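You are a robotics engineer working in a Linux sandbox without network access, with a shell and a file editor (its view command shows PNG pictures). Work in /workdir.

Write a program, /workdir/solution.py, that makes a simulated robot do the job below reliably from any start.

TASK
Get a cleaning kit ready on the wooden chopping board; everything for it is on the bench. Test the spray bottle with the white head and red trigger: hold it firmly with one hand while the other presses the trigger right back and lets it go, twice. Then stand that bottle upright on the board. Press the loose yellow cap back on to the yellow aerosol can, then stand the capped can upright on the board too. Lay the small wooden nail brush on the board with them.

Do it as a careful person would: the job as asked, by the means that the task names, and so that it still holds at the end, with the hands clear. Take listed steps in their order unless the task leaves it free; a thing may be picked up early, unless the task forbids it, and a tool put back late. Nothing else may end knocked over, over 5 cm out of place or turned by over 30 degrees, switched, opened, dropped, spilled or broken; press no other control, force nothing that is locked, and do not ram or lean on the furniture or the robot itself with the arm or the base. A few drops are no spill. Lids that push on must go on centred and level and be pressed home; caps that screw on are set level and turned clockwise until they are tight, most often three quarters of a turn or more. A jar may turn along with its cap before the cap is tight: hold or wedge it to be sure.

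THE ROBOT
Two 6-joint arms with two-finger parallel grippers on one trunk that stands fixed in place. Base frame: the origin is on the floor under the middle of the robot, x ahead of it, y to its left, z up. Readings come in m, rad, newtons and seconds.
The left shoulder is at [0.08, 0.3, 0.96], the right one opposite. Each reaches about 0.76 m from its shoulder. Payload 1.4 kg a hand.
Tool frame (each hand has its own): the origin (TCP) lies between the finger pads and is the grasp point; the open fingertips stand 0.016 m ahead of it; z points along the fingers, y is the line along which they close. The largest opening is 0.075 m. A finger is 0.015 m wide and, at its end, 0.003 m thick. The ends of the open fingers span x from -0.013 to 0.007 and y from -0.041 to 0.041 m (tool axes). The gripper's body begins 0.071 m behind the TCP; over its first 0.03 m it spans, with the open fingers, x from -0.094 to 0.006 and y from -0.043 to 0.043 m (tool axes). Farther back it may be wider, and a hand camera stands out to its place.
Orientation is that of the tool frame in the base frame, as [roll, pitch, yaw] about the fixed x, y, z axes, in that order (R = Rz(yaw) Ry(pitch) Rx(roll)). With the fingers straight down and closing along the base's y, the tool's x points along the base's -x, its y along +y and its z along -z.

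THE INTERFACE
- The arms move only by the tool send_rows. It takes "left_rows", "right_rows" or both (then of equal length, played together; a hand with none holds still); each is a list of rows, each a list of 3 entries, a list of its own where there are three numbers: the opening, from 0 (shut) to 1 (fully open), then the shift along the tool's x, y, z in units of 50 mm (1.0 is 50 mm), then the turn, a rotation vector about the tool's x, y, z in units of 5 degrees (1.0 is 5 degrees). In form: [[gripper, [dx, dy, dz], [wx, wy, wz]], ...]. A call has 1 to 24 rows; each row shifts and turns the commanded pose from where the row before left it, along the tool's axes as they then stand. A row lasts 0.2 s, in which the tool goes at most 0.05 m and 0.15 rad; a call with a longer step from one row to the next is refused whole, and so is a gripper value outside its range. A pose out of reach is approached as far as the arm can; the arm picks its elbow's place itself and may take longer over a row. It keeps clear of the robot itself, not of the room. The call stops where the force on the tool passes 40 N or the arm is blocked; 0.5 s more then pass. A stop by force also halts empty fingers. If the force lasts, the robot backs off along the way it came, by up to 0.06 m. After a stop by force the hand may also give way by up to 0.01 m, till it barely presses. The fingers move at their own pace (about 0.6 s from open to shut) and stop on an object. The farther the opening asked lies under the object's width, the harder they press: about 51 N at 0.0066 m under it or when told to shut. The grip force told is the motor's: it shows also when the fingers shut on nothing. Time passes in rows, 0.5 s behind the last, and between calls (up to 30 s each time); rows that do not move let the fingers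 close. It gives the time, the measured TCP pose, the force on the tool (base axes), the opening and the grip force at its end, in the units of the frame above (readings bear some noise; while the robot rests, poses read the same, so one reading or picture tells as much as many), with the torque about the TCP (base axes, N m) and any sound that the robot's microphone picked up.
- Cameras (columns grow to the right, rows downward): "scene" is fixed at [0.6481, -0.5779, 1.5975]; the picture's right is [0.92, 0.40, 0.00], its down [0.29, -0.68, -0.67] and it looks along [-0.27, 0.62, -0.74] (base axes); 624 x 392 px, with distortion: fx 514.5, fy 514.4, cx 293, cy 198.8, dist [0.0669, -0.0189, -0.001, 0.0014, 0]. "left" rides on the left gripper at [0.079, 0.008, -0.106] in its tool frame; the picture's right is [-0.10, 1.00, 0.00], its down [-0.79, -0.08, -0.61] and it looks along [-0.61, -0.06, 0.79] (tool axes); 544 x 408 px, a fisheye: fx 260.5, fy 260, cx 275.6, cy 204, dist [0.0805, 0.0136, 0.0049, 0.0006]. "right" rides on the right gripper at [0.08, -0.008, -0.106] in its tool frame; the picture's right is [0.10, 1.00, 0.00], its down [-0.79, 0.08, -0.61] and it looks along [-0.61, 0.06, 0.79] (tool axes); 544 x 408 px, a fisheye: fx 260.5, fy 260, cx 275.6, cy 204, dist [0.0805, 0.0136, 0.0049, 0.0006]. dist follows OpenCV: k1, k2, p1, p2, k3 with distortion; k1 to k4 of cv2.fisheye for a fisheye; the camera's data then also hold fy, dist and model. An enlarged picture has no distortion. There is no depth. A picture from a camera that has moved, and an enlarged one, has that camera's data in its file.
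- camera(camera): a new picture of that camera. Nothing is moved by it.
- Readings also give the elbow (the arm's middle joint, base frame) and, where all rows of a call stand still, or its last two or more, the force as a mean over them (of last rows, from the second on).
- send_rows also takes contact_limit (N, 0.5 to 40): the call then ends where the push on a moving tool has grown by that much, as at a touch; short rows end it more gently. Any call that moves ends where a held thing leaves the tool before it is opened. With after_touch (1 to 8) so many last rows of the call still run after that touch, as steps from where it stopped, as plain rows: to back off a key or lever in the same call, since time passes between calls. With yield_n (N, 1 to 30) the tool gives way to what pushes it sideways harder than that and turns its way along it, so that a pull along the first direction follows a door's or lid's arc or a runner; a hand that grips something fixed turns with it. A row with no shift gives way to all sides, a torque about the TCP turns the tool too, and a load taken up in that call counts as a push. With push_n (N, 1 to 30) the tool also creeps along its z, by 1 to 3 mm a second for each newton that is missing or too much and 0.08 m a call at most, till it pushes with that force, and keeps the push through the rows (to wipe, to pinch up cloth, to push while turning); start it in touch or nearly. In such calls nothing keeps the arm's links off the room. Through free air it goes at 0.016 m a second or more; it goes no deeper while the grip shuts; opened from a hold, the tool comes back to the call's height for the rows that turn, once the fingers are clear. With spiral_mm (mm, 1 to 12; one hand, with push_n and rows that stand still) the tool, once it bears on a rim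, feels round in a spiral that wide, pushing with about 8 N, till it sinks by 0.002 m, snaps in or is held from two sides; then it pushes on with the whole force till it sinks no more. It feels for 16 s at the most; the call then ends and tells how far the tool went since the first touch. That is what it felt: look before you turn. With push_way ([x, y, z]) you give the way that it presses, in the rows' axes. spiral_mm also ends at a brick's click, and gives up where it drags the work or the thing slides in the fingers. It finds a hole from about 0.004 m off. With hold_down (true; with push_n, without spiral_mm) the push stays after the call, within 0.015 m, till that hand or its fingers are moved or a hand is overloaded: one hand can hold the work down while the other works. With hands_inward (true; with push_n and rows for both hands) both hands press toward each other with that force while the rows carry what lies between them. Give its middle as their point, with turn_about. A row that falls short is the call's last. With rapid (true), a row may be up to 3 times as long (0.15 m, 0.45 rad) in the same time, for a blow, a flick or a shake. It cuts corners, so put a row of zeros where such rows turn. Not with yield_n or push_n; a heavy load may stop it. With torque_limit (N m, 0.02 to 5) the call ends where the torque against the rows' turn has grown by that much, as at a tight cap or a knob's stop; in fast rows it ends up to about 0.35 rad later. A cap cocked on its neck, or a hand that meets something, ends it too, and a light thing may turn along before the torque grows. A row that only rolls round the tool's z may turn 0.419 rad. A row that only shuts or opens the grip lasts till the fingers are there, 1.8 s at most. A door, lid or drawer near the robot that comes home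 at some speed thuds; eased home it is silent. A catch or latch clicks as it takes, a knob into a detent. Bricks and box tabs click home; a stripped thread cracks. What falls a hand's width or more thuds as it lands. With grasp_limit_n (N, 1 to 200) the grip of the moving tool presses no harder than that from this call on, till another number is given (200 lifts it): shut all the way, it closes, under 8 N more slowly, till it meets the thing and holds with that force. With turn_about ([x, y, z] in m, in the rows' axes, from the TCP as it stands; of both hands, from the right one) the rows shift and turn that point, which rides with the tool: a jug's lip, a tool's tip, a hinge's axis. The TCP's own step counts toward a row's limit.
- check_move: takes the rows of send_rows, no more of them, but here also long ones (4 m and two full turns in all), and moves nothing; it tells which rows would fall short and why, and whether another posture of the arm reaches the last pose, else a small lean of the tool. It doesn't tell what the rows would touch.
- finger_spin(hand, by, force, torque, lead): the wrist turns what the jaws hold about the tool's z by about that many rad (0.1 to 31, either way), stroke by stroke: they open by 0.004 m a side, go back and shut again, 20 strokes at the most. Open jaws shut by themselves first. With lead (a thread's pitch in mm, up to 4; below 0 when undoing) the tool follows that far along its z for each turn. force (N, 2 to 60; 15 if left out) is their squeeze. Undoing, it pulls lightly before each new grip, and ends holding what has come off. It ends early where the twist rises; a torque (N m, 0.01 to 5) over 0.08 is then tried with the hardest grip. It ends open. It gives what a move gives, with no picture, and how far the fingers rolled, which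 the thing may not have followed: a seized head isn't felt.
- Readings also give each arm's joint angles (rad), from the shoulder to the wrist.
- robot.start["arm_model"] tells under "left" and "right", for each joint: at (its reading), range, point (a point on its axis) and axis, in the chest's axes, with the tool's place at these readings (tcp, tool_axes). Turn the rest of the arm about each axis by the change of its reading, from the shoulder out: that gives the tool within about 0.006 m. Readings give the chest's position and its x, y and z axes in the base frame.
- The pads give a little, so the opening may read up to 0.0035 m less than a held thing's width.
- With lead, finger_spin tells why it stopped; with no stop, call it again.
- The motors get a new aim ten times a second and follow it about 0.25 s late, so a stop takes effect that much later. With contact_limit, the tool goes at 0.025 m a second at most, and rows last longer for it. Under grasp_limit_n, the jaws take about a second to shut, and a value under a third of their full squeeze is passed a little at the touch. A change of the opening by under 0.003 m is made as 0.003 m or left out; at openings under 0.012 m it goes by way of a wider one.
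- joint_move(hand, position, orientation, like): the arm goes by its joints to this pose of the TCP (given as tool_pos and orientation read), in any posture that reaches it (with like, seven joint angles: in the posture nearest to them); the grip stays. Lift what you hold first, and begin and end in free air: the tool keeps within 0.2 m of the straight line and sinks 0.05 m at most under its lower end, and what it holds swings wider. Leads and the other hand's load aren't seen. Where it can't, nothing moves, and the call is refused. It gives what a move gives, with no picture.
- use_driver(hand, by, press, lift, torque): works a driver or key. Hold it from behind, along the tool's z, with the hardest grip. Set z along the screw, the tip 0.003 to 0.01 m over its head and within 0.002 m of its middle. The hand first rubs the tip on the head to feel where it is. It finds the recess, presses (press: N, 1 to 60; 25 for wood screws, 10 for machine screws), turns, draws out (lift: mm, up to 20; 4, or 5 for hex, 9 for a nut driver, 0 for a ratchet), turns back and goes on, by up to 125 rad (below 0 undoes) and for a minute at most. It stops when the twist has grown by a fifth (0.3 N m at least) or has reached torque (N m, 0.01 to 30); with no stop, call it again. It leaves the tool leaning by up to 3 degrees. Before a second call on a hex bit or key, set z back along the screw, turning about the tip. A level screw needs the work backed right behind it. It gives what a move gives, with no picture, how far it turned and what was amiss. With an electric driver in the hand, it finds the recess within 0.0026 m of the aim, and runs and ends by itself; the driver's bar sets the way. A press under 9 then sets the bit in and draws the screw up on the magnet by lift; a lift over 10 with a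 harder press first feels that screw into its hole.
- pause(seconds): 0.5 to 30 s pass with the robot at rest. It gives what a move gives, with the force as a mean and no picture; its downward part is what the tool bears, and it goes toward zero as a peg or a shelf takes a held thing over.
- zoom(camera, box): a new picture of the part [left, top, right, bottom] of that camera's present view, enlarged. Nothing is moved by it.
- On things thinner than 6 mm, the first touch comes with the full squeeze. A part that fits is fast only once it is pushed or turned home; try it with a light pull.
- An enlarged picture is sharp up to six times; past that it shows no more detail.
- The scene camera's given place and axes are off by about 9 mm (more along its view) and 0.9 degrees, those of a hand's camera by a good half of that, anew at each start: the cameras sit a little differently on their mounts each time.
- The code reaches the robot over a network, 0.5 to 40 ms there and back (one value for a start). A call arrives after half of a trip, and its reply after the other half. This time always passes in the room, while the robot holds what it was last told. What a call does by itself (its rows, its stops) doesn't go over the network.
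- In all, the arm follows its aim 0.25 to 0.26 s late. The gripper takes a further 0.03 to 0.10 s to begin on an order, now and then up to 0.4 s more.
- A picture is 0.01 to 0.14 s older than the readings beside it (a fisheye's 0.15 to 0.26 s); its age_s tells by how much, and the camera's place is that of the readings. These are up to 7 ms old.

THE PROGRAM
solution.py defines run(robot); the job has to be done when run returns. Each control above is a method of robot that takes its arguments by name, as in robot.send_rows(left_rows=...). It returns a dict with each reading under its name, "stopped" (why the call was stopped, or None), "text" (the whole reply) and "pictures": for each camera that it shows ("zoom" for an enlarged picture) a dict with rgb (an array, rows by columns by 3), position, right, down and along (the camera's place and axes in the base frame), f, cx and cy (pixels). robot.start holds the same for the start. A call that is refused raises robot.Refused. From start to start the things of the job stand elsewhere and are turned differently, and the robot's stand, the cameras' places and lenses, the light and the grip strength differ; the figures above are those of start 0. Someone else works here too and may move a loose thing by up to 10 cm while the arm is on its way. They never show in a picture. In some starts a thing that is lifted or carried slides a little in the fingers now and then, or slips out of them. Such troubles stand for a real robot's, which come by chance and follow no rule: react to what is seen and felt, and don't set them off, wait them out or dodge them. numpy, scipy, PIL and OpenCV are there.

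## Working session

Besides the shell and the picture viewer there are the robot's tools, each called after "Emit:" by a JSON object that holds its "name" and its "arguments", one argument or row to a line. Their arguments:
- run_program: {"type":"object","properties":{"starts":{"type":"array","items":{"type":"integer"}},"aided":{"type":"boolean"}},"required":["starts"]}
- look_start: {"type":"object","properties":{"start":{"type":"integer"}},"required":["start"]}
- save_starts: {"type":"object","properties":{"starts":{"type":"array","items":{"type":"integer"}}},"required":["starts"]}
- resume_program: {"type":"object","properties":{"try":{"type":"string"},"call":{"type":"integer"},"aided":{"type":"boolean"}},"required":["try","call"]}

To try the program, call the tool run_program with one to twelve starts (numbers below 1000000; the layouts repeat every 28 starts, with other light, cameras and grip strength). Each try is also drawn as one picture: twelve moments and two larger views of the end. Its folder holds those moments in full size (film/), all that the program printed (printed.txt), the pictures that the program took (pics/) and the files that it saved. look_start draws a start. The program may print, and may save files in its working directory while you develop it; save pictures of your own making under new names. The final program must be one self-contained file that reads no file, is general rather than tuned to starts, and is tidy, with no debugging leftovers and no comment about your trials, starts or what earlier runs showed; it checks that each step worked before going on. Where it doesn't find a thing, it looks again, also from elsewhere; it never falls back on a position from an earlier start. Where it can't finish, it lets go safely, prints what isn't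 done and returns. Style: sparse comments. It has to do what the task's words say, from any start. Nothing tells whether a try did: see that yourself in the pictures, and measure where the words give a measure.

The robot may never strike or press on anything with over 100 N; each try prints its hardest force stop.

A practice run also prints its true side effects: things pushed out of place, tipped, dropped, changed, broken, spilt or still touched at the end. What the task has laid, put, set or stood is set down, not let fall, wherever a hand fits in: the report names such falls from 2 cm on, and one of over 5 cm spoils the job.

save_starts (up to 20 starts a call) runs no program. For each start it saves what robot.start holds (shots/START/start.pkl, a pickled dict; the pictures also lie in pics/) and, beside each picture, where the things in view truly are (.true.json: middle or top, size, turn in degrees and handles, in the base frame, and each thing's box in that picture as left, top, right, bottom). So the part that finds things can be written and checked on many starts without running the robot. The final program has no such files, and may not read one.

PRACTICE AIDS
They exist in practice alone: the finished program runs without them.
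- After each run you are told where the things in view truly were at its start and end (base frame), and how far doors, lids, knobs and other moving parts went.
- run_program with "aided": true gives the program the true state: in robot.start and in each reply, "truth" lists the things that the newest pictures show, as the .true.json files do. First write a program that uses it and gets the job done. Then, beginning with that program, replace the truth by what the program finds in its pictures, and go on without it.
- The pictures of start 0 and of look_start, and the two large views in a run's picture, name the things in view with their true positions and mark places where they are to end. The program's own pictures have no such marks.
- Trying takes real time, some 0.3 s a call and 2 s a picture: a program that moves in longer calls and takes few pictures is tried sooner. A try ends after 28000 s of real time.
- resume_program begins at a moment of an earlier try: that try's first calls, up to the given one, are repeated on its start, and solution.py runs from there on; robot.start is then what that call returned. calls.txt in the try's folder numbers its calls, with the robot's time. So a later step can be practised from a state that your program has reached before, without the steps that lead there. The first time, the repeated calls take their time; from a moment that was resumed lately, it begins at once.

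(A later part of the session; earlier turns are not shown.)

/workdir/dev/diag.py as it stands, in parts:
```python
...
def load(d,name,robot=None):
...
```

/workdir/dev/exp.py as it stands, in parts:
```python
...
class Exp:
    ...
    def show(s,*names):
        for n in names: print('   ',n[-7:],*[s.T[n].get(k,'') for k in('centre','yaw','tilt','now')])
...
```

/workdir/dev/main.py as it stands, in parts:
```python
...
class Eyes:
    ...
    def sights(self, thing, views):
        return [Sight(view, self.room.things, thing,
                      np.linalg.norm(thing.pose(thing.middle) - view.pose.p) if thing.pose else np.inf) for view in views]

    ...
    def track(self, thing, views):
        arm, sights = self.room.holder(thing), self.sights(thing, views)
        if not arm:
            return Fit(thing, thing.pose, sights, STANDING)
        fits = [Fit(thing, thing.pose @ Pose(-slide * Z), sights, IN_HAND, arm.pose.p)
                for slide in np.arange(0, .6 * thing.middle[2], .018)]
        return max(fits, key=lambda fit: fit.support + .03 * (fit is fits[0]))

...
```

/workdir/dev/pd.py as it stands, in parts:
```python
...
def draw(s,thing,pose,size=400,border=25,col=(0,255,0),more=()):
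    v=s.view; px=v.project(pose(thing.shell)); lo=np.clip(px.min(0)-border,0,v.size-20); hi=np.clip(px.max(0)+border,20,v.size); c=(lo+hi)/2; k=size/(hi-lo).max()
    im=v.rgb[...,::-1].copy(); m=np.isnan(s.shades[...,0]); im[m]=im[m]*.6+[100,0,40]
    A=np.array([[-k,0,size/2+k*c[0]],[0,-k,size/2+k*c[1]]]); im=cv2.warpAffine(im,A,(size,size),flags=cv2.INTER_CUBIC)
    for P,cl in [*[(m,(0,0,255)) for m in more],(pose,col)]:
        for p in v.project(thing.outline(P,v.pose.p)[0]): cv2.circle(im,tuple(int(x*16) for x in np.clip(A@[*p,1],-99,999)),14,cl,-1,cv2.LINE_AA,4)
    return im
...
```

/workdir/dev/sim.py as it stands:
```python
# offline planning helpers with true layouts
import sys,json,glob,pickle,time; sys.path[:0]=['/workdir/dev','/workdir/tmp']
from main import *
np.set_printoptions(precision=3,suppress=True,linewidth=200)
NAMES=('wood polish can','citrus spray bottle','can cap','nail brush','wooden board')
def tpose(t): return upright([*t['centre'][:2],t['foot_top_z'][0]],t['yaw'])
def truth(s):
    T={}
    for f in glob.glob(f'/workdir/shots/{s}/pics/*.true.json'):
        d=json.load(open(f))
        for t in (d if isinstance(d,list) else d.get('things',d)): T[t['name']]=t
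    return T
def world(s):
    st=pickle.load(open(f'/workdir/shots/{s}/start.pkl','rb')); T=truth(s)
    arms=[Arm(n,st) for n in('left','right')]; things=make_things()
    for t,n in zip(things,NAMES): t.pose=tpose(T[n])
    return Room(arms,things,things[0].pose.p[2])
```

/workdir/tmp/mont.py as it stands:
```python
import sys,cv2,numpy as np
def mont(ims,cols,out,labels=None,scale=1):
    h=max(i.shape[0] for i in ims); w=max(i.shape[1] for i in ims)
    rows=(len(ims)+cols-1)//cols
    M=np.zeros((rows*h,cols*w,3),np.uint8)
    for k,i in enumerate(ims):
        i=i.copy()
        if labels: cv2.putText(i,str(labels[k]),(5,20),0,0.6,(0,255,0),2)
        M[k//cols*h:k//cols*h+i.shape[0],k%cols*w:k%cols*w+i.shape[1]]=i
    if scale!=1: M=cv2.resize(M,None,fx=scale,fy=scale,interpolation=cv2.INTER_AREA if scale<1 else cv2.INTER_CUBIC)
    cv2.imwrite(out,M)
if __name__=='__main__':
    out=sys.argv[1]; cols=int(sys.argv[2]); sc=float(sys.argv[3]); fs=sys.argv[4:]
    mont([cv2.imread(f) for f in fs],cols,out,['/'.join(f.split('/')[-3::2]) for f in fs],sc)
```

View /workdir/runs/017_start56/film.png

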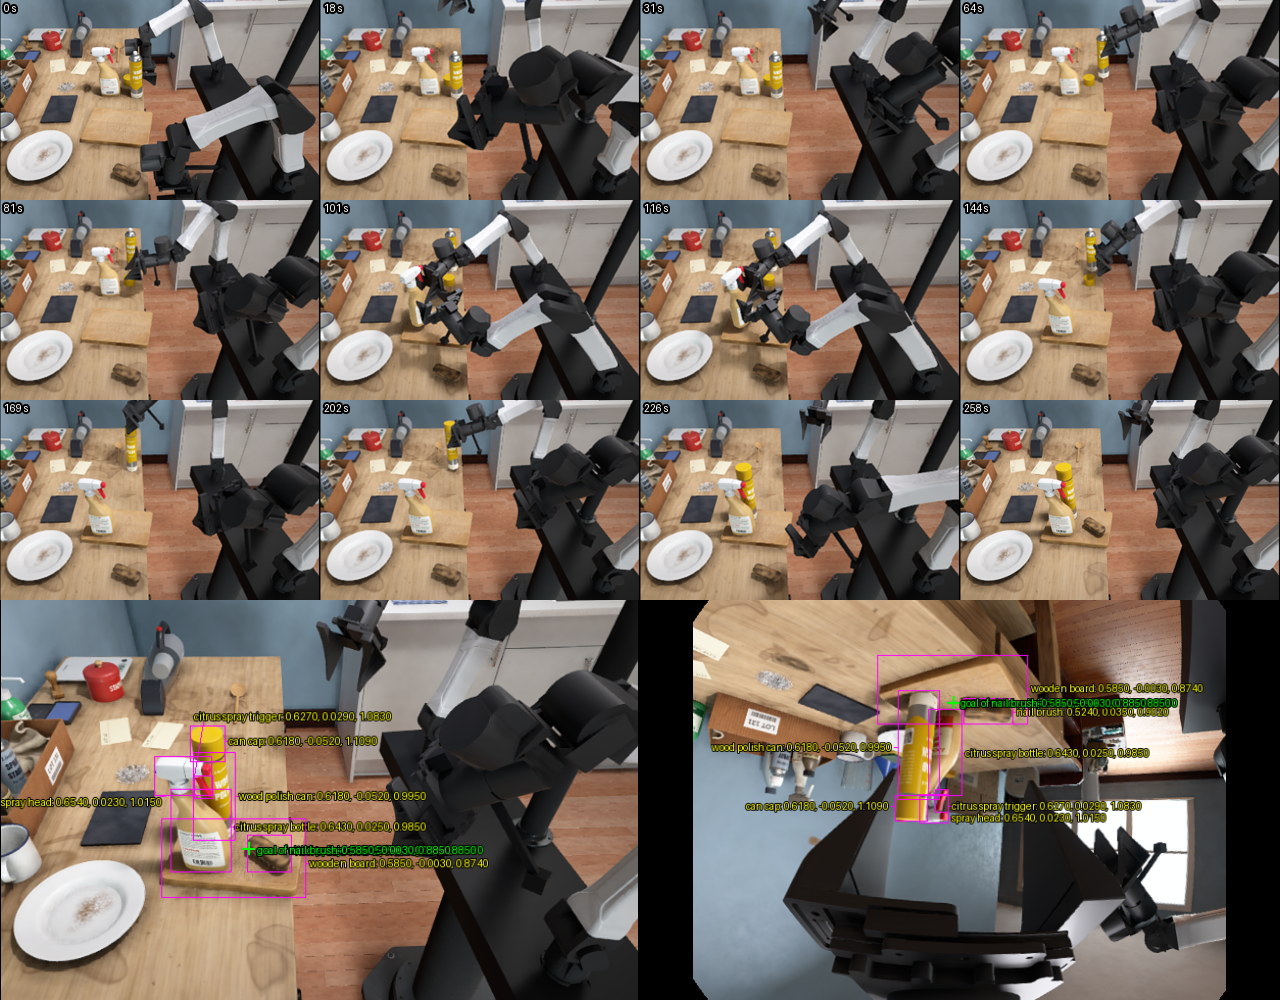

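Emit:
{"name": "run_program", "arguments": {
  "starts": [58,59,60,61,62,63,64,65,66,67,68,69],
  "aided": true
}}

```text
start 58: the program ran to its end; ended at 239 s after 316 calls; force stops 0; side effects: none; picture: runs/018_start58/film.png
truly, at the start (base frame, m): citrus spray bottle middle [0.554, -0.168, 0.958], turned -7.0 degrees; citrus spray trigger middle [0.538, -0.167, 1.055], turned to -0.0 degrees (shut 0.0, open 19.0); board top [0.548, 0.091, 0.88], turned 173.0 degrees; wood polish can middle [0.429, -0.093, 0.967], turned 165.0 degrees; nail brush middle [0.622, 0.236, 0.875], turned -26.0 degrees; can cap middle [0.459, -0.238, 0.878], turned -97.0 degrees; wooden board middle [0.548, 0.091, 0.869], turned 173.0 degrees; wood polish button middle [0.429, -0.093, 1.086], slid to -0.0 (shut 0.0, open 0.003); spray head middle [0.565, -0.17, 0.987], turned -7.0 degrees; bench middle drawer middle [0.593, -0.148, 0.733], slid to 0.0 (shut 0.0, open 0.32); bench left drawer middle [0.645, 0.299, 0.733], slid to 0.0 (shut 0.0, open 0.32); wooden spoon middle [0.492, -0.564, 0.866], turned -97.0 degrees; lot card middle [0.705, -0.422, 0.858], turned -108.0 degrees; bench right drawer middle [0.542, -0.595, 0.733], slid to 0.0 (shut 0.0, open 0.32); slate middle [0.778, -0.093, 0.862], turned -97.0 degrees; dinner plate middle [0.806, 0.155, 0.87], turned -97.0 degrees
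truly, at the end (base frame, m): citrus spray bottle middle [0.61, 0.058, 0.98], turned 46.0 degrees; citrus spray trigger middle [0.599, 0.046, 1.077], turned to -0.0 degrees (shut 0.0, open 19.0); board top [0.548, 0.091, 0.88], turned 173.0 degrees; wood polish can middle [0.431, -0.432, 0.967], turned 116.0 degrees; nail brush middle [0.622, 0.236, 0.875], turned -26.0 degrees; wood polish button middle [0.431, -0.432, 1.086], slid to -0.0 (shut 0.0, open 0.003); can cap middle [0.448, -0.431, 1.079], turned -120.0 degrees; spray head middle [0.618, 0.066, 1.009], turned 46.0 degrees; wooden board middle [0.548, 0.091, 0.869], turned 173.0 degrees; wooden spoon middle [0.492, -0.564, 0.866], turned -97.0 degrees
truly, parts that move: citrus spray trigger turns from 0 (shut) to 19 (open) degrees: -0 at the start, -0 to 19 on the way, -0 at the end; wood polish button slides from 0 (shut) to 3 (open) mm: -0 at the start, -0 to -0 on the way, -0 at the end; bench middle drawer slides from 0 (shut) to 320 (open) mm: 0 at the start, 0 to 0 on the way, 0 at the end; bench left drawer slides from 0 (shut) to 320 (open) mm: 0 at the start, 0 to 0 on the way, 0 at the end; bench right drawer slides from 0 (shut) to 320 (open) mm: 0 at the start, 0 to 0 on the way, 0 at the end; spray starch button slides from 0 (shut) to 3 (open) mm: -0 at the start, -0 to -0 on the way, -0 at the end
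t 0/32  (can 0.68/245 tle 0.68/240 ush 0.00/0 ard 0.00/0)
      search cap (inf,) False  e[-17 2 4] tilt 0/32
GAVE UP the cap can't be found
real 660

start 59: the program ran to its end; ended at 282 s after 300 calls; force stops 0; side effects: none; picture: runs/018_start59/film.png
truly, at the start (base frame, m): citrus spray bottle middle [0.636, -0.142, 0.968], turned 5.0 degrees; citrus spray trigger middle [0.62, -0.144, 1.066], turned to -0.0 degrees (shut 0.0, open 19.0); board top [0.555, 0.078, 0.891], turned -97.0 degrees; wood polish can middle [0.53, -0.136, 0.978], turned 135.0 degrees; nail brush middle [0.58, 0.283, 0.886], turned 166.0 degrees; can cap middle [0.558, -0.23, 0.889], turned -85.0 degrees; wooden board middle [0.555, 0.078, 0.88], turned -97.0 degrees; bench left drawer middle [0.631, 0.334, 0.744], slid to 0.0 (shut 0.0, open 0.32); wood polish button middle [0.53, -0.136, 1.097], slid to -0.0 (shut 0.0, open 0.003); bench middle drawer middle [0.671, -0.114, 0.744], slid to 0.0 (shut 0.0, open 0.32); spray head middle [0.648, -0.141, 0.998], turned 5.0 degrees; wooden spoon middle [0.656, -0.542, 0.876], turned -85.0 degrees; dinner plate middle [0.818, 0.225, 0.881], turned -85.0 degrees; bench right drawer middle [0.711, -0.562, 0.744], slid to 0.0 (shut 0.0, open 0.32); lot card middle [0.835, -0.361, 0.869], turned -96.0 degrees
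truly, at the end (base frame, m): citrus spray bottle middle [0.577, 0.05, 0.99], turned 40.0 degrees; citrus spray trigger middle [0.565, 0.04, 1.088], turned to -0.0 degrees (shut 0.0, open 19.0); board top [0.555, 0.078, 0.891], turned -97.0 degrees; wood polish can middle [0.5, 0.0, 1.0], turned -169.0 degrees; nail brush middle [0.551, 0.167, 0.908], turned 175.0 degrees; can cap middle [0.5, 0.0, 1.114], turned -18.0 degrees; spray head middle [0.586, 0.058, 1.02], turned 40.0 degrees; wooden board middle [0.555, 0.078, 0.88], turned -97.0 degrees
truly, parts that move: citrus spray trigger turns from 0 (shut) to 19 (open) degrees: -0 at the start, -0 to 19 on the way, -0 at the end; bench left drawer slides from 0 (shut) to 320 (open) mm: 0 at the start, 0 to 0 on the way, 0 at the end; wood polish button slides from 0 (shut) to 3 (open) mm: -0 at the start, -0 to -0 on the way, -0 at the end; bench middle drawer slides from 0 (shut) to 320 (open) mm: 0 at the start, 0 to 0 on the way, 0 at the end; bench right drawer slides from 0 (shut) to 320 (open) mm: 0 at the start, 0 to 0 on the way, 0 at the end
 the hands clear 294 277.6
  300 check_kit: | BOARD s0.85 n320 d1.9 m1 e[1 3 -0] y0  (can 0.71/508 tle 0.66/432 ush 0.41/115)
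DONE 300 281.7
real 665

start 60: the program ran to its end; ended at 252 s after 270 calls; force stops 0; side effects: none; picture: runs/018_start60/film.png
truly, at the start (base frame, m): citrus spray bottle middle [0.579, -0.135, 0.956], turned 0.0 degrees; citrus spray trigger middle [0.563, -0.135, 1.054], turned to -0.0 degrees (shut 0.0, open 19.0); board top [0.551, 0.115, 0.878], turned -90.0 degrees; wood polish can middle [0.478, -0.104, 0.966], turned -109.0 degrees; nail brush middle [0.534, 0.395, 0.873], turned 6.0 degrees; can cap middle [0.493, -0.215, 0.876], turned -90.0 degrees; wooden board middle [0.551, 0.115, 0.867], turned -90.0 degrees; bench left drawer middle [0.612, 0.341, 0.731], slid to 0.0 (shut 0.0, open 0.32); wood polish button middle [0.478, -0.104, 1.084], slid to -0.0 (shut 0.0, open 0.003); wooden spoon middle [0.566, -0.535, 0.864], turned -90.0 degrees; spray head middle [0.591, -0.135, 0.986], turned 0.0 degrees; bench middle drawer middle [0.616, -0.109, 0.731], slid to 0.0 (shut 0.0, open 0.32); lot card middle [0.76, -0.368, 0.856], turned -101.0 degrees; bench right drawer middle [0.62, -0.559, 0.731], slid to 0.0 (shut 0.0, open 0.32); dinner plate middle [0.79, 0.217, 0.869], turned -90.0 degrees
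truly, at the end (base frame, m): citrus spray bottle middle [0.575, 0.091, 0.978], turned 33.0 degrees; citrus spray trigger middle [0.561, 0.082, 1.076], turned to -0.0 degrees (shut 0.0, open 19.0); board top [0.551, 0.115, 0.878], turned -90.0 degrees; wood polish can middle [0.504, 0.031, 0.988], turned -107.0 degrees; nail brush middle [0.526, 0.201, 0.895], turned 4.0 degrees; can cap middle [0.504, 0.031, 1.102], turned -72.0 degrees; spray head middle [0.584, 0.097, 1.008], turned 33.0 degrees; wooden board middle [0.551, 0.115, 0.867], turned -90.0 degrees
truly, parts that move: citrus spray trigger turns from 0 (shut) to 19 (open) degrees: -0 at the start, -0 to 19 on the way, -0 at the end; bench left drawer slides from 0 (shut) to 320 (open) mm: 0 at the start, 0 to 0 on the way, 0 at the end; wood polish button slides from 0 (shut) to 3 (open) mm: -0 at the start, -0 to -0 on the way, -0 at the end; bench middle drawer slides from 0 (shut) to 320 (open) mm: 0 at the start, 0 to 0 on the way, 0 at the end; bench right drawer slides from 0 (shut) to 320 (open) mm: 0 at the start, 0 to 0 on the way, 0 at the end; spray starch button slides from 0 (shut) to 3 (open) mm: -0 at the start, -0 to -0 on the way, -0 at the end
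 the hands clear 264 248.0
  270 check_kit: | BOARD s0.90 n327 d1.9 m1 e[0 2 -1] y1  (can 0.57/509 tle 0.64/418 ush 0.71/125)
DONE 270 251.9
real 647

start 61: the program ran to its end; ended at 144 s after 147 calls; force stops 0; side effects: none; picture: runs/018_start61/film.png
truly, at the start (base frame, m): citrus spray bottle middle [0.587, -0.114, 0.964], turned 5.0 degrees; citrus spray trigger middle [0.571, -0.116, 1.062], turned to -0.0 degrees (shut 0.0, open 19.0); board top [0.515, 0.14, 0.886], turned 73.0 degrees; wood polish can middle [0.459, -0.081, 0.974], turned 164.0 degrees; nail brush middle [0.556, 0.385, 0.881], turned -70.0 degrees; can cap middle [0.508, -0.201, 0.884], turned -85.0 degrees; wooden board middle [0.515, 0.14, 0.875], turned 73.0 degrees; bench left drawer middle [0.585, 0.362, 0.739], slid to 0.0 (shut 0.0, open 0.32); wood polish button middle [0.459, -0.081, 1.092], slid to -0.0 (shut 0.0, open 0.003); wooden spoon middle [0.603, -0.514, 0.872], turned -85.0 degrees; bench middle drawer middle [0.622, -0.086, 0.739], slid to 0.0 (shut 0.0, open 0.32); spray head middle [0.598, -0.113, 0.994], turned 5.0 degrees; dinner plate middle [0.772, 0.252, 0.877], turned -85.0 degrees; bench right drawer middle [0.658, -0.535, 0.739], slid to 0.0 (shut 0.0, open 0.32); lot card middle [0.784, -0.334, 0.865], turned -96.0 degrees
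truly, at the end (base frame, m): citrus spray bottle middle [0.584, -0.046, 0.964], turned 70.0 degrees; citrus spray trigger middle [0.578, -0.061, 1.062], turned to -0.0 degrees (shut 0.0, open 19.0); board top [0.515, 0.14, 0.886], turned 73.0 degrees; wood polish can middle [0.511, -0.331, 0.974], turned 129.0 degrees; nail brush middle [0.556, 0.385, 0.881], turned -70.0 degrees; can cap middle [0.496, -0.207, 0.884], turned -89.0 degrees; spray head middle [0.588, -0.035, 0.994], turned 70.0 degrees; bench middle drawer middle [0.622, -0.086, 0.739], slid to 0.0 (shut 0.0, open 0.32); wooden board middle [0.515, 0.14, 0.875], turned 73.0 degrees; slate middle [0.792, 0.003, 0.869], turned -85.0 degrees; lot card middle [0.784, -0.334, 0.865], turned -96.0 degrees; lot sticker middle [0.975, -0.123, 0.909], turned -82.0 degrees; wooden spoon middle [0.603, -0.514, 0.872], turned -85.0 degrees; lot card middle [0.921, -0.348, 0.865], turned -68.0 degrees; dinner plate middle [0.772, 0.252, 0.877], turned -85.0 degrees
truly, parts that move: citrus spray trigger turns from 0 (shut) to 19 (open) degrees: -0 at the start, -0 to 19 on the way, -0 at the end; bench left drawer slides from 0 (shut) to 320 (open) mm: 0 at the start, 0 to 0 on the way, 0 at the end; wood polish button slides from 0 (shut) to 3 (open) mm: -0 at the start, -0 to -0 on the way, -0 at the end; bench middle drawer slides from 0 (shut) to 320 (open) mm: 0 at the start, 0 to 0 on the way, 0 at the end; bench right drawer slides from 0 (shut) to 320 (open) mm: 0 at the start, 0 to 0 on the way, 0 at the end; spray starch button slides from 0 (shut) to 3 (open) mm: -0 at the start, -0 to -0 on the way, -0 at the end
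42 put_on_board: | BOARD s0.86 n251 d1.6 m0 e[2 -0 -0] y-0  (can 0.52/158 cap 0.65/83 ush 0.28/24)
GAVE UP no hand can get at the nail brush
real 391

start 62: the program ran to its end; ended at 272 s after 280 calls; force stops 0; side effects: none; picture: runs/018_start62/film.png
truly, at the start (base frame, m): citrus spray bottle middle [0.617, -0.156, 0.954], turned -3.0 degrees; citrus spray trigger middle [0.601, -0.155, 1.051], turned to -0.0 degrees (shut 0.0, open 19.0); board top [0.579, 0.144, 0.876], turned -113.0 degrees; wood polish can middle [0.491, -0.075, 0.963], turned -6.0 degrees; nail brush middle [0.547, 0.387, 0.871], turned -49.0 degrees; can cap middle [0.527, -0.231, 0.874], turned -93.0 degrees; wooden board middle [0.579, 0.144, 0.865], turned -113.0 degrees; wood polish button middle [0.491, -0.075, 1.082], slid to -0.0 (shut 0.0, open 0.003); bench left drawer middle [0.68, 0.316, 0.729], slid to 0.0 (shut 0.0, open 0.32); wooden spoon middle [0.579, -0.555, 0.862], turned -93.0 degrees; spray head middle [0.629, -0.157, 0.983], turned -3.0 degrees; bench middle drawer middle [0.655, -0.133, 0.729], slid to 0.0 (shut 0.0, open 0.32); bench right drawer middle [0.631, -0.582, 0.729], slid to 0.0 (shut 0.0, open 0.32); lot card middle [0.783, -0.4, 0.854], turned -104.0 degrees
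truly, at the end (base frame, m): citrus spray bottle middle [0.602, 0.091, 0.976], turned 62.0 degrees; citrus spray trigger middle [0.594, 0.077, 1.073], turned to -0.0 degrees (shut 0.0, open 19.0); board top [0.579, 0.144, 0.876], turned -113.0 degrees; wood polish can middle [0.512, 0.087, 0.985], turned -8.0 degrees; nail brush middle [0.594, 0.23, 0.893], turned -20.0 degrees; can cap middle [0.512, 0.087, 1.099], turned -77.0 degrees; spray head middle [0.607, 0.101, 1.005], turned 62.0 degrees; wooden board middle [0.579, 0.144, 0.865], turned -113.0 degrees
truly, parts that move: citrus spray trigger turns from 0 (shut) to 19 (open) degrees: -0 at the start, -0 to 19 on the way, -0 at the end; wood polish button slides from 0 (shut) to 3 (open) mm: -0 at the start, -0 to -0 on the way, -0 at the end; bench left drawer slides from 0 (shut) to 320 (open) mm: 0 at the start, 0 to 0 on the way, 0 at the end; bench middle drawer slides from 0 (shut) to 320 (open) mm: 0 at the start, 0 to 0 on the way, 0 at the end; bench right drawer slides from 0 (shut) to 320 (open) mm: 0 at the start, 0 to 0 on the way, 0 at the end; spray starch button slides from 0 (shut) to 3 (open) mm: -0 at the start, -0 to -0 on the way, -0 at the end
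the hands clear 274 267.6
  280 check_kit: | BOARD s0.86 n265 d2.0 m1 e[-1 -2 -3] y0  (can 0.60/507 tle 0.53/492 ush 0.76/79)
DONE 280 272.0
real 650

start 63: the program ran to its end; ended at 281 s after 294 calls; force stops 0; side effects: none; picture: runs/018_start63/film.png
truly, at the start (base frame, m): citrus spray bottle middle [0.633, -0.179, 0.967], turned 0.0 degrees; citrus spray trigger middle [0.617, -0.179, 1.065], turned to -0.0 degrees (shut 0.0, open 19.0); board top [0.606, 0.071, 0.89], turned -90.0 degrees; wood polish can middle [0.506, -0.168, 0.977], turned 150.0 degrees; nail brush middle [0.634, 0.283, 0.885], turned -55.0 degrees; can cap middle [0.547, -0.259, 0.888], turned -90.0 degrees; wood polish button middle [0.506, -0.168, 1.096], slid to -0.0 (shut 0.0, open 0.003); bench left drawer middle [0.669, 0.296, 0.743], slid to 0.0 (shut 0.0, open 0.32); wooden board middle [0.606, 0.071, 0.879], turned -90.0 degrees; bench middle drawer middle [0.67, -0.154, 0.743], slid to 0.0 (shut 0.0, open 0.32); spray head middle [0.645, -0.179, 0.997], turned 0.0 degrees; wooden spoon middle [0.618, -0.579, 0.875], turned -90.0 degrees; lot card middle [0.813, -0.413, 0.868], turned -101.0 degrees; bench right drawer middle [0.672, -0.604, 0.743], slid to 0.0 (shut 0.0, open 0.32)
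truly, at the end (base frame, m): citrus spray bottle middle [0.643, 0.053, 0.989], turned 67.0 degrees; citrus spray trigger middle [0.636, 0.038, 1.087], turned to -0.0 degrees (shut 0.0, open 19.0); board top [0.606, 0.071, 0.89], turned -90.0 degrees; wood polish can middle [0.563, -0.009, 0.999], turned 157.0 degrees; nail brush middle [0.59, 0.155, 0.907], turned -14.0 degrees; can cap middle [0.563, -0.009, 1.113], turned -72.0 degrees; spray head middle [0.647, 0.063, 1.019], turned 67.0 degrees; wooden board middle [0.606, 0.071, 0.879], turned -90.0 degrees
truly, parts that move: citrus spray trigger turns from 0 (shut) to 19 (open) degrees: -0 at the start, -0 to 19 on the way, -0 at the end; wood polish button slides from 0 (shut) to 3 (open) mm: -0 at the start, -0 to -0 on the way, -0 at the end; bench left drawer slides from 0 (shut) to 320 (open) mm: 0 at the start, 0 to 0 on the way, 0 at the end; bench middle drawer slides from 0 (shut) to 320 (open) mm: 0 at the start, 0 to 0 on the way, 0 at the end; bench right drawer slides from 0 (shut) to 320 (open) mm: 0 at the start, 0 to 0 on the way, 0 at the end
 the hands clear 288 276.3
  294 check_kit: | BOARD s0.89 n327 d2.0 m1 e[-1 1 0] y0  (can 0.63/562 tle 0.60/345 ush 0.75/148)
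DONE 294 280.7
real 660

start 64: the program ran to its end; ended at 276 s after 276 calls; force stops 0; side effects: none; picture: runs/018_start64/film.png
truly, at the start (base frame, m): citrus spray bottle middle [0.614, -0.146, 0.964], turned 1.0 degrees; citrus spray trigger middle [0.598, -0.147, 1.061], turned to -0.0 degrees (shut 0.0, open 19.0); board top [0.57, 0.134, 0.886], turned -83.0 degrees; wood polish can middle [0.559, -0.067, 0.973], turned 164.0 degrees; nail brush middle [0.563, 0.335, 0.881], turned 3.0 degrees; can cap middle [0.53, -0.228, 0.884], turned -89.0 degrees; wooden board middle [0.57, 0.134, 0.875], turned -83.0 degrees; bench left drawer middle [0.639, 0.33, 0.739], slid to 0.0 (shut 0.0, open 0.32); wooden spoon middle [0.607, -0.546, 0.872], turned -89.0 degrees; bench middle drawer middle [0.65, -0.12, 0.739], slid to 0.0 (shut 0.0, open 0.32); spray head middle [0.625, -0.146, 0.993], turned 1.0 degrees; wood polish button middle [0.559, -0.067, 1.092], slid to -0.0 (shut 0.0, open 0.003); bench right drawer middle [0.661, -0.57, 0.739], slid to 0.0 (shut 0.0, open 0.32); lot card middle [0.798, -0.377, 0.864], turned -100.0 degrees; dinner plate middle [0.819, 0.209, 0.876], turned -89.0 degrees
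truly, at the end (base frame, m): citrus spray bottle middle [0.606, 0.067, 0.986], turned 53.0 degrees; citrus spray trigger middle [0.597, 0.054, 1.083], turned to -0.0 degrees (shut 0.0, open 19.0); board top [0.57, 0.134, 0.886], turned -83.0 degrees; wood polish can middle [0.53, 0.095, 0.995], turned 143.0 degrees; nail brush middle [0.568, 0.218, 0.903], turned 0.0 degrees; can cap middle [0.53, 0.095, 1.109], turned -91.0 degrees; spray head middle [0.613, 0.077, 1.015], turned 53.0 degrees; wooden board middle [0.57, 0.134, 0.875], turned -83.0 degrees
truly, parts that move: citrus spray trigger turns from 0 (shut) to 19 (open) degrees: -0 at the start, -0 to 19 on the way, -0 at the end; bench left drawer slides from 0 (shut) to 320 (open) mm: 0 at the start, 0 to 0 on the way, 0 at the end; bench middle drawer slides from 0 (shut) to 320 (open) mm: 0 at the start, 0 to 0 on the way, 0 at the end; wood polish button slides from 0 (shut) to 3 (open) mm: -0 at the start, -0 to -0 on the way, -0 at the end; bench right drawer slides from 0 (shut) to 320 (open) mm: 0 at the start, 0 to 0 on the way, 0 at the end; spray starch button slides from 0 (shut) to 3 (open) mm: -0 at the start, -0 to -0 on the way, -0 at the end
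the hands clear 270 271.1
  276 check_kit: | BOARD s0.92 n326 d1.9 m1 e[-2 1 -3] y0  (can 0.63/577 tle 0.57/421 ush 0.81/106)
DONE 276 275.2
real 689

start 65: the program ran to its end; ended at 244 s after 251 calls; force stops 0; side effects: board was pushed out of place; picture: runs/018_start65/film.png
truly, at the start (base frame, m): citrus spray bottle middle [0.575, -0.144, 0.963], turned 4.0 degrees; citrus spray trigger middle [0.559, -0.145, 1.061], turned to -0.0 degrees (shut 0.0, open 19.0); board top [0.524, 0.069, 0.885], turned -85.0 degrees; wood polish can middle [0.479, -0.12, 0.973], turned 110.0 degrees; nail brush middle [0.447, 0.278, 0.88], turned 165.0 degrees; can cap middle [0.494, -0.229, 0.883], turned -86.0 degrees; bench left drawer middle [0.58, 0.333, 0.738], slid to 0.0 (shut 0.0, open 0.32); wooden board middle [0.524, 0.069, 0.874], turned -85.0 degrees; wood polish button middle [0.479, -0.12, 1.091], slid to -0.0 (shut 0.0, open 0.003); bench middle drawer middle [0.61, -0.116, 0.738], slid to 0.0 (shut 0.0, open 0.32); wooden spoon middle [0.586, -0.544, 0.871], turned -86.0 degrees; spray head middle [0.587, -0.143, 0.993], turned 4.0 degrees; lot card middle [0.769, -0.366, 0.863], turned -97.0 degrees; dinner plate middle [0.765, 0.22, 0.876], turned -86.0 degrees; bench right drawer middle [0.64, -0.565, 0.738], slid to 0.0 (shut 0.0, open 0.32)
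truly, at the end (base frame, m): citrus spray bottle middle [0.515, 0.164, 0.985], turned 0.0 degrees; citrus spray trigger middle [0.499, 0.164, 1.083], turned to -0.0 degrees (shut 0.0, open 19.0); board top [0.503, 0.175, 0.885], turned -97.0 degrees; wood polish can middle [0.482, 0.016, 0.973], turned 134.0 degrees; nail brush middle [0.449, 0.33, 0.88], turned 173.0 degrees; can cap middle [0.482, 0.016, 1.087], turned -47.0 degrees; spray head middle [0.526, 0.164, 1.015], turned 0.0 degrees; wooden board middle [0.503, 0.175, 0.874], turned -97.0 degrees; bench middle drawer middle [0.61, -0.116, 0.738], slid to 0.0 (shut 0.0, open 0.32); slate middle [0.782, -0.03, 0.868], turned -86.0 degrees; dinner plate middle [0.765, 0.22, 0.876], turned -86.0 degrees
truly, parts that move: citrus spray trigger turns from 0 (shut) to 19 (open) degrees: -0 at the start, -0 to 19 on the way, -0 at the end; bench left drawer slides from 0 (shut) to 320 (open) mm: 0 at the start, 0 to 0 on the way, 0 at the end; wood polish button slides from 0 (shut) to 3 (open) mm: -0 at the start, -0 to -0 on the way, -0 at the end; bench middle drawer slides from 0 (shut) to 320 (open) mm: 0 at the start, 0 to 0 on the way, 0 at the end; bench right drawer slides from 0 (shut) to 320 (open) mm: 0 at the start, 0 to 0 on the way, 0 at the end; spray starch button slides from 0 (shut) to 3 (open) mm: -0 at the start, -0 to -0 on the way, -0 at the end
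245 put_on_board: | BOARD s0.44 n179 d1.9 m5 e[-4 -41 -2] y0  (tle 0.55/335 ush 0.32/104)
GAVE UP the right arm didn't get where it was sent
real 634

start 66: the program ran to its end; ended at 233 s after 311 calls; force stops 0; side effects: none; picture: runs/018_start66/film.png
truly, at the start (base frame, m): citrus spray bottle middle [0.552, -0.226, 0.963], turned -4.0 degrees; citrus spray trigger middle [0.536, -0.225, 1.061], turned to -0.0 degrees (shut 0.0, open 19.0); board top [0.545, 0.025, 0.886], turned -94.0 degrees; wood polish can middle [0.432, -0.2, 0.973], turned -9.0 degrees; nail brush middle [0.482, 0.256, 0.88], turned 165.0 degrees; can cap middle [0.463, -0.295, 0.883], turned -96.0 degrees; wood polish button middle [0.432, -0.2, 1.091], slid to -0.0 (shut 0.0, open 0.003); bench middle drawer middle [0.591, -0.204, 0.739], slid to 0.0 (shut 0.0, open 0.32); spray head middle [0.564, -0.227, 0.993], turned -4.0 degrees; bench left drawer middle [0.625, 0.245, 0.739], slid to 0.0 (shut 0.0, open 0.32); wooden board middle [0.545, 0.025, 0.875], turned -94.0 degrees; wooden spoon middle [0.506, -0.623, 0.871], turned -94.0 degrees; lot card middle [0.713, -0.474, 0.864], turned -105.0 degrees; slate middle [0.773, -0.142, 0.868], turned -94.0 degrees; bench right drawer middle [0.557, -0.652, 0.739], slid to 0.0 (shut 0.0, open 0.32); dinner plate middle [0.792, 0.107, 0.876], turned -94.0 degrees
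truly, at the end (base frame, m): citrus spray bottle middle [0.579, 0.002, 0.985], turned 70.0 degrees; citrus spray trigger middle [0.574, -0.013, 1.083], turned to -0.0 degrees (shut 0.0, open 19.0); board top [0.545, 0.025, 0.886], turned -94.0 degrees; wood polish can middle [0.441, -0.514, 0.973], turned -53.0 degrees; nail brush middle [0.482, 0.256, 0.88], turned 165.0 degrees; can cap middle [0.455, -0.523, 1.084], turned -119.0 degrees; spray head middle [0.583, 0.013, 1.015], turned 70.0 degrees; wooden board middle [0.545, 0.025, 0.875], turned -94.0 degrees; wooden spoon middle [0.506, -0.623, 0.871], turned -94.0 degrees; lot card middle [0.713, -0.474, 0.864], turned -105.0 degrees
truly, parts that move: citrus spray trigger turns from 0 (shut) to 19 (open) degrees: -0 at the start, -0 to 19 on the way, -0 at the end; wood polish button slides from 0 (shut) to 3 (open) mm: -0 at the start, -0 to -0 on the way, -0 at the end; bench middle drawer slides from 0 (shut) to 320 (open) mm: 0 at the start, 0 to 0 on the way, 0 at the end; bench left drawer slides from 0 (shut) to 320 (open) mm: 0 at the start, 0 to 0 on the way, 0 at the end; bench right drawer slides from 0 (shut) to 320 (open) mm: 0 at the start, 0 to 0 on the way, 0 at the end; hand vacuum power button slides from 0 (shut) to 2 (open) mm: -0 at the start, -0 to -0 on the way, -0 at the end; spray starch button slides from 0 (shut) to 3 (open) mm: -0 at the start, -0 to -0 on the way, -0 at the end
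 0/29  (can 0.69/240 tle 0.67/240 ush 0.00/0 ard 0.00/0)
      search cap (inf,) False  e[-14 11 3] tilt 0/29
GAVE UP the cap can't be found
real 645

start 67: the program ran to its end; ended at 363 s after 322 calls; force stops 0; side effects: none; picture: runs/018_start67/film.png
truly, at the start (base frame, m): citrus spray bottle middle [0.559, -0.234, 0.958], turned -4.0 degrees; citrus spray trigger middle [0.543, -0.233, 1.056], turned to -0.0 degrees (shut 0.0, open 19.0); board top [0.537, 0.049, 0.88], turned -81.0 degrees; wood polish can middle [0.438, -0.191, 0.968], turned -122.0 degrees; nail brush middle [0.636, 0.226, 0.875], turned 3.0 degrees; can cap middle [0.467, -0.308, 0.878], turned -94.0 degrees; wood polish button middle [0.438, -0.191, 1.086], slid to -0.0 (shut 0.0, open 0.003); bench middle drawer middle [0.597, -0.212, 0.733], slid to 0.0 (shut 0.0, open 0.32); spray head middle [0.57, -0.235, 0.988], turned -4.0 degrees; bench left drawer middle [0.629, 0.237, 0.733], slid to 0.0 (shut 0.0, open 0.32); wooden board middle [0.537, 0.049, 0.869], turned -81.0 degrees; wooden spoon middle [0.515, -0.632, 0.866], turned -94.0 degrees; lot card middle [0.721, -0.481, 0.858], turned -105.0 degrees; slate middle [0.779, -0.149, 0.862], turned -94.0 degrees; bench right drawer middle [0.566, -0.661, 0.733], slid to 0.0 (shut 0.0, open 0.32); dinner plate middle [0.796, 0.1, 0.87], turned -94.0 degrees
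truly, at the end (base frame, m): citrus spray bottle middle [0.575, 0.029, 0.98], turned 76.0 degrees; citrus spray trigger middle [0.571, 0.014, 1.078], turned to -0.0 degrees (shut 0.0, open 19.0); board top [0.537, 0.049, 0.88], turned -81.0 degrees; wood polish can middle [0.44, -0.503, 0.968], turned -167.0 degrees; nail brush middle [0.636, 0.226, 0.875], turned 3.0 degrees; can cap middle [0.424, -0.502, 1.079], turned -116.0 degrees; spray head middle [0.578, 0.041, 1.01], turned 76.0 degrees; wooden spoon middle [0.515, -0.632, 0.866], turned -94.0 degrees; wooden board middle [0.537, 0.049, 0.869], turned -81.0 degrees; lot card middle [0.721, -0.481, 0.858], turned -105.0 degrees
truly, parts that move: citrus spray trigger turns from 0 (shut) to 19 (open) degrees: -0 at the start, -0 to 19 on the way, -0 at the end; wood polish button slides from 0 (shut) to 3 (open) mm: -0 at the start, -0 to -0 on the way, -0 at the end; bench middle drawer slides from 0 (shut) to 320 (open) mm: 0 at the start, 0 to 0 on the way, 0 at the end; bench left drawer slides from 0 (shut) to 320 (open) mm: 0 at the start, 0 to 0 on the way, 0 at the end; bench right drawer slides from 0 (shut) to 320 (open) mm: 0 at the start, 0 to 0 on the way, 0 at the end; spray starch button slides from 0 (shut) to 3 (open) mm: -0 at the start, -0 to -0 on the way, -0 at the end
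ng again: the cap didn't snap on.
Trying again: the cap didn't snap on.
Trying again: the cap didn't snap on.
GAVE UP the cap didn't snap on
real 762

start 68: the program ran to its end; ended at 244 s after 315 calls; force stops 0; side effects: none; picture: runs/018_start68/film.png
truly, at the start (base frame, m): citrus spray bottle middle [0.544, -0.08, 0.963], turned 2.0 degrees; citrus spray trigger middle [0.528, -0.081, 1.061], turned to -0.0 degrees (shut 0.0, open 19.0); board top [0.478, 0.163, 0.886], turned -115.0 degrees; wood polish can middle [0.416, -0.066, 0.973], turned 86.0 degrees; nail brush middle [0.552, 0.389, 0.88], turned 157.0 degrees; can cap middle [0.46, -0.163, 0.883], turned -88.0 degrees; wooden board middle [0.478, 0.163, 0.875], turned -115.0 degrees; wooden spoon middle [0.542, -0.48, 0.871], turned -88.0 degrees; bench left drawer middle [0.563, 0.396, 0.739], slid to 0.0 (shut 0.0, open 0.32); wood polish button middle [0.416, -0.066, 1.091], slid to -0.0 (shut 0.0, open 0.003); bench right drawer middle [0.596, -0.503, 0.739], slid to 0.0 (shut 0.0, open 0.32); lot card middle [0.731, -0.308, 0.864], turned -99.0 degrees; spray head middle [0.555, -0.08, 0.993], turned 2.0 degrees; bench middle drawer middle [0.58, -0.054, 0.739], slid to 0.0 (shut 0.0, open 0.32); dinner plate middle [0.744, 0.278, 0.876], turned -88.0 degrees
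truly, at the end (base frame, m): citrus spray bottle middle [0.409, 0.124, 0.985], turned 63.0 degrees; citrus spray trigger middle [0.402, 0.11, 1.083], turned to -0.0 degrees (shut 0.0, open 19.0); board top [0.478, 0.163, 0.886], turned -115.0 degrees; wood polish can middle [0.461, -0.361, 0.973], turned 42.0 degrees; nail brush middle [0.552, 0.389, 0.88], turned 157.0 degrees; spray head middle [0.414, 0.135, 1.015], turned 63.0 degrees; can cap middle [0.445, -0.361, 1.084], turned -114.0 degrees; wooden board middle [0.478, 0.163, 0.875], turned -115.0 degrees; wooden spoon middle [0.542, -0.48, 0.871], turned -88.0 degrees
truly, parts that move: citrus spray trigger turns from 0 (shut) to 19 (open) degrees: -0 at the start, -0 to 19 on the way, -0 at the end; bench left drawer slides from 0 (shut) to 320 (open) mm: 0 at the start, 0 to 0 on the way, 0 at the end; wood polish button slides from 0 (shut) to 3 (open) mm: -0 at the start, -0 to -0 on the way, -0 at the end; bench right drawer slides from 0 (shut) to 320 (open) mm: 0 at the start, 0 to 0 on the way, 0 at the end; bench middle drawer slides from 0 (shut) to 320 (open) mm: 0 at the start, 0 to 0 on the way, 0 at the end
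lt 0/30  (can 0.67/239 tle 0.62/181 ush 0.00/0 ard 0.00/0)
      search cap (inf,) False  e[14 2 3] tilt 0/30
GAVE UP the cap can't be found
real 649

start 69: the program ran to its end; ended at 278 s after 284 calls; force stops 0; side effects: none; picture: runs/018_start69/film.png
truly, at the start (base frame, m): citrus spray bottle middle [0.641, -0.165, 0.961], turned 3.0 degrees; citrus spray trigger middle [0.625, -0.166, 1.059], turned to -0.0 degrees (shut 0.0, open 19.0); board top [0.548, 0.178, 0.883], turned -85.0 degrees; wood polish can middle [0.518, -0.1, 0.971], turned 87.0 degrees; nail brush middle [0.603, 0.38, 0.878], turned -39.0 degrees; can cap middle [0.56, -0.25, 0.881], turned -87.0 degrees; wooden board middle [0.548, 0.178, 0.872], turned -85.0 degrees; bench left drawer middle [0.65, 0.312, 0.736], slid to 0.0 (shut 0.0, open 0.32); wood polish button middle [0.518, -0.1, 1.089], slid to -0.0 (shut 0.0, open 0.003); spray head middle [0.653, -0.164, 0.991], turned 3.0 degrees; bench middle drawer middle [0.677, -0.137, 0.736], slid to 0.0 (shut 0.0, open 0.32); wooden spoon middle [0.649, -0.565, 0.869], turned -87.0 degrees; bench right drawer middle [0.704, -0.587, 0.736], slid to 0.0 (shut 0.0, open 0.32); lot card middle [0.834, -0.388, 0.861], turned -98.0 degrees; dinner plate middle [0.834, 0.198, 0.874], turned -87.0 degrees
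truly, at the end (base frame, m): citrus spray bottle middle [0.594, 0.12, 0.983], turned 81.0 degrees; citrus spray trigger middle [0.591, 0.104, 1.081], turned to -0.0 degrees (shut 0.0, open 19.0); board top [0.548, 0.178, 0.883], turned -85.0 degrees; wood polish can middle [0.512, 0.094, 0.993], turned 122.0 degrees; nail brush middle [0.544, 0.259, 0.9], turned -5.0 degrees; can cap middle [0.512, 0.094, 1.107], turned 30.0 degrees; spray head middle [0.595, 0.131, 1.013], turned 81.0 degrees; wooden board middle [0.548, 0.178, 0.872], turned -85.0 degrees
truly, parts that move: citrus spray trigger turns from 0 (shut) to 19 (open) degrees: -0 at the start, -0 to 19 on the way, -0 at the end; bench left drawer slides from 0 (shut) to 320 (open) mm: 0 at the start, 0 to 0 on the way, 0 at the end; wood polish button slides from 0 (shut) to 3 (open) mm: -0 at the start, -0 to -0 on the way, -0 at the end; bench middle drawer slides from 0 (shut) to 320 (open) mm: 0 at the start, 0 to 0 on the way, 0 at the end; bench right drawer slides from 0 (shut) to 320 (open) mm: 0 at the start, 0 to 0 on the way, 0 at the end; spray starch button slides from 0 (shut) to 3 (open) mm: -0 at the start, -0 to -0 on the way, -0 at the end
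he hands clear 278 273.7
  284 check_kit: | BOARD s0.85 n291 d1.9 m1 e[1 -1 -2] y-0  (can 0.51/432 tle 0.58/447 ush 0.77/114)
DONE 284 277.8
real 664
```

```bash
cd /workdir && for s in 58 66 67 68; do echo "--- $s"; grep -E "^ +[0-9]+ (take<)?seat_cap|Trying|!!" runs/018_start$s/out.txt | sed 's/  (.*//' | head -10; done; for s in 59 60 62 63 64 69; do echo "--- $s"; grep -E "^ +[0-9]+ seat_cap|Trying" runs/018_start$s/out.txt | sed 's/  (.*//' | head -10; done
```

```text
--- 58
   !! 105 ['heard: click']
   !! 107 ['heard: click']
  136 take<seat_cap<cap_can: | CAP s0.89 n167 d1.8 m1 e[-1 1 1]
  139 take<seat_cap<cap_can: | CAP s0.73 n74 d1.7 m1 e[-2 2 0]
  146 take<seat_cap<cap_can: | CAP* s0.65 n97 d1.6 m4 e[1 2 -3] tilt 7/0
  162 seat_cap<cap_can: | CAN s0.71 n403 d1.7 m1 e[0 3 1] | CAP* s0.82 n120 d1.7 m0 e[4 3 -4] tilt 0/6
  167 seat_cap<cap_can: | CAN s0.65 n359 d2.0 m1 e[-0 3 1] | CAP* s0.71 n84 d1.8 m1 e[5 2 -3] tilt 2/6
  176 seat_cap<cap_can: | CAN s0.69 n280 d2.3 m0 e[-1 3 1] | CAP s0.16 n126 dinf m0 e[-17 2 4] tilt 0/32
Trying again: the cap doesn't sit on the can.
Trying again: the cap can't be found.
--- 66
   !! 104 ['heard: click']
   !! 106 ['heard: click']
  135 take<seat_cap<cap_can: | CAP s0.88 n167 d1.9 m0 e[-2 2 0]
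  138 take<seat_cap<cap_can: | CAP s0.79 n81 d1.7 m1 e[-3 1 0]
  145 take<seat_cap<cap_can: | CAP* s0.75 n94 d1.7 m5 e[1 2 -4] tilt 6/0
  161 seat_cap<cap_can: | CAN s0.75 n407 d1.8 m1 e[-0 2 -1] | CAP* s0.71 n106 d1.8 m0 e[3 2 -5] tilt 1/6
  169 seat_cap<cap_can: | CAN s0.69 n364 d2.1 m0 e[-0 2 -1] | CAP* s0.63 n69 d2.0 m2 e[5 2 -4] tilt 2/7
  178 seat_cap<cap_can: | CAN s0.76 n286 d2.4 m0 e[-1 2 -1] | CAP s0.27 n129 dinf m0 e[-14 11 3] tilt 0/29
Trying again: the cap doesn't sit on the can.
Trying again: the cap can't be found.
--- 67
   !! 102 ['heard: click']
   !! 104 ['heard: click']
  134 take<seat_cap<cap_can: | CAP s0.88 n166 d1.9 m1 e[-2 2 -1]
  137 take<seat_cap<cap_can: | CAP s0.80 n82 d1.7 m0 e[-2 2 -1]
  144 take<seat_cap<cap_can: | CAP* s0.81 n98 d1.6 m3 e[-2 2 -4] tilt 5/0
  160 seat_cap<cap_can: | CAN s0.73 n409 d1.8 m1 e[0 2 -2] | CAP* s0.85 n123 d1.7 m0 e[3 2 -4] tilt 1/5
  166 seat_cap<cap_can: | CAN s0.68 n364 d2.0 m0 e[0 3 -2] | CAP* s0.83 n86 d1.9 m1 e[3 3 -4] tilt 1/5
  175 seat_cap<cap_can: | CAN s0.78 n283 d2.3 m1 e[-0 3 -2] | CAP s0.74 n119 d2.5 m3 e[3 2 -1] tilt 0/5
Trying again: the cap didn't snap on.
Trying again: the cap didn't snap on.
--- 68
   !! 102 ['heard: click']
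   !! 104 ['heard: click']
  133 take<seat_cap<cap_can: | CAP s0.88 n136 d1.8 m1 e[-2 1 1]
  136 take<seat_cap<cap_can: | CAP s0.76 n82 d1.7 m1 e[-1 0 2]
  143 take<seat_cap<cap_can: | CAP* s0.75 n78 d1.6 m5 e[0 2 -3] tilt 7/1
  159 seat_cap<cap_can: | CAN s0.73 n407 d1.7 m2 e[-1 2 -0] | CAP* s0.83 n119 d1.7 m0 e[2 2 -4] tilt 1/6
  166 seat_cap<cap_can: | CAN s0.68 n363 d1.9 m1 e[-2 2 -1] | CAP* s0.72 n83 d1.8 m1 e[3 3 -4] tilt 2/6
  175 seat_cap<cap_can: | CAN s0.71 n273 d2.2 m0 e[-2 2 -0] | CAP s0.02 n122 dinf m0 e[14 2 3] tilt 0/30
Trying again: the cap doesn't sit on the can.
Trying again: the cap can't be found.
--- 59
Trying again: the nail brush has moved.
  161 seat_cap<cap_can: | CAN s0.72 n403 d1.7 m1 e[0 2 -1] | CAP* s0.89 n120 d1.7 m1 e[1 2 -2] tilt 1/2
  168 seat_cap<cap_can: | CAN s0.70 n360 d2.0 m0 e[0 3 -1] | CAP* s0.84 n84 d1.8 m2 e[1 3 -3] tilt 1/2
  177 seat_cap<cap_can: | CAN s0.84 n277 d2.2 m0 e[0 3 -0] | CAP s0.88 n126 d2.3 m1 e[0 3 -1]
Trying again: the nail brush isn't seen well.
--- 60
  153 seat_cap<cap_can: | CAN s0.76 n413 d1.7 m2 e[2 2 -2] | CAP* s0.86 n118 d1.7 m1 e[3 2 -2] tilt 1/0
  158 seat_cap<cap_can: | CAN s0.72 n371 d1.9 m1 e[2 1 -2] | CAP* s0.81 n82 d1.9 m1 e[4 2 -2] tilt 1/0
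  167 seat_cap<cap_can: | CAN s0.79 n285 d2.1 m1 e[3 2 -2] | CAP s0.87 n123 d2.2 m1 e[4 2 -2]
--- 62
  154 seat_cap<cap_can: | CAN s0.71 n409 d1.8 m2 e[1 2 -3] tilt 0/1 | CAP* s0.76 n122 d1.8 m3 e[2 2 -2] tilt 3/6
  162 seat_cap<cap_can: | CAN s0.69 n369 d2.0 m0 e[1 2 -2] tilt 0/1 | CAP* s0.79 n87 d1.9 m2 e[2 3 -2] tilt 2/3
  171 seat_cap<cap_can: | CAN s0.84 n287 d2.1 m1 e[1 2 -1] | CAP s0.87 n124 d2.2 m2 e[2 3 -2]
--- 63
Trying again: the nail brush has moved.
  177 seat_cap<cap_can: | CAN s0.72 n402 d1.7 m1 e[1 1 -0] | CAP* s0.83 n77 d2.0 m1 e[1 2 -2] tilt 1/0
  184 seat_cap<cap_can: | CAN s0.70 n354 d1.9 m1 e[0 2 -0] | CAP* s0.78 n64 d2.0 m1 e[2 2 -1] tilt 0/1
  193 seat_cap<cap_can: | CAN s0.81 n277 d2.2 m0 e[1 2 0] | CAP s0.88 n125 d2.3 m1 e[1 2 0]
--- 64
Trying again: the nail brush has moved.
  165 seat_cap<cap_can: | CAN s0.73 n414 d1.8 m1 e[1 3 -3] | CAP* s0.84 n78 d2.2 m2 e[3 3 -5] tilt 1/1
  172 seat_cap<cap_can: | CAN s0.68 n377 d2.0 m1 e[0 3 -3] | CAP* s0.81 n65 d2.2 m1 e[3 3 -3] tilt 0/2
  181 seat_cap<cap_can: | CAN s0.81 n278 d2.3 m0 e[0 3 -2] | CAP s0.87 n120 d2.4 m1 e[2 4 -3]
--- 69
Trying again: the spray bottle has moved.
  173 seat_cap<cap_can: | CAN s0.64 n405 d1.7 m1 e[2 1 -2] tilt 0/1 | CAP* s0.83 n81 d2.1 m1 e[4 1 -2] tilt 1/1
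  178 seat_cap<cap_can: | CAN s0.61 n348 d2.0 m1 e[2 1 -1] tilt 0/1 | CAP* s0.81 n65 d2.1 m0 e[4 2 -2] tilt 0/1
  187 seat_cap<cap_can: | CAN s0.78 n276 d2.2 m1 e[2 1 -1] | CAP s0.88 n124 d2.3 m1 e[3 2 -1]
```

```bash
cd /workdir && cat > dev/show.py <<'E'
# show.py thing size run:n ...   draws the fit (green) and the expectation (red) on the pictures of a look
from diag import *
from mont import mont
from pd import draw
def get(J,name): return next(t for t in (J.can,J.bottle,J.cap,J.brush,J.board) if name in t.name)
def rundir(r): return r if '/' in r else sorted(glob.glob(f'/workdir/runs/{r}' if '_' in r else f'/workdir/runs/*_start{r}'))[-1]
def state(a):
    r,n=a.split(':'); s=load(rundir(r),f's{int(n):04d}.pkl'); J=s['J']; s['after']={t.name:t.pose for t in J.room.things}
    for t in J.room.things: t.pose=s['before'].get(t.name,t.pose)
    return s,J
if __name__=='__main__':
    ims=[];L=[]; size=int(sys.argv[2])
    for a in sys.argv[3:]:
        s,J=state(a); t=get(J,sys.argv[1]); vs=s['close'] if t.name in s['targets'] else s['views']
        f=J.eyes.track(t,vs)
        for g in J.eyes.sights(t,vs): ims.append(draw(g,t,f.pose,size,border=40,more=[t.pose])); L.append(f'{a} {f.support:.2f}')
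    mont(ims,min(len(ims),1700//size),'tmp/m0.png',L)
E
dev/py dev/show.py cap 420 58:139 58:146 58:162 58:167 58:176 60:158 2>&1 | tail -5
```

```text
(no output)
```

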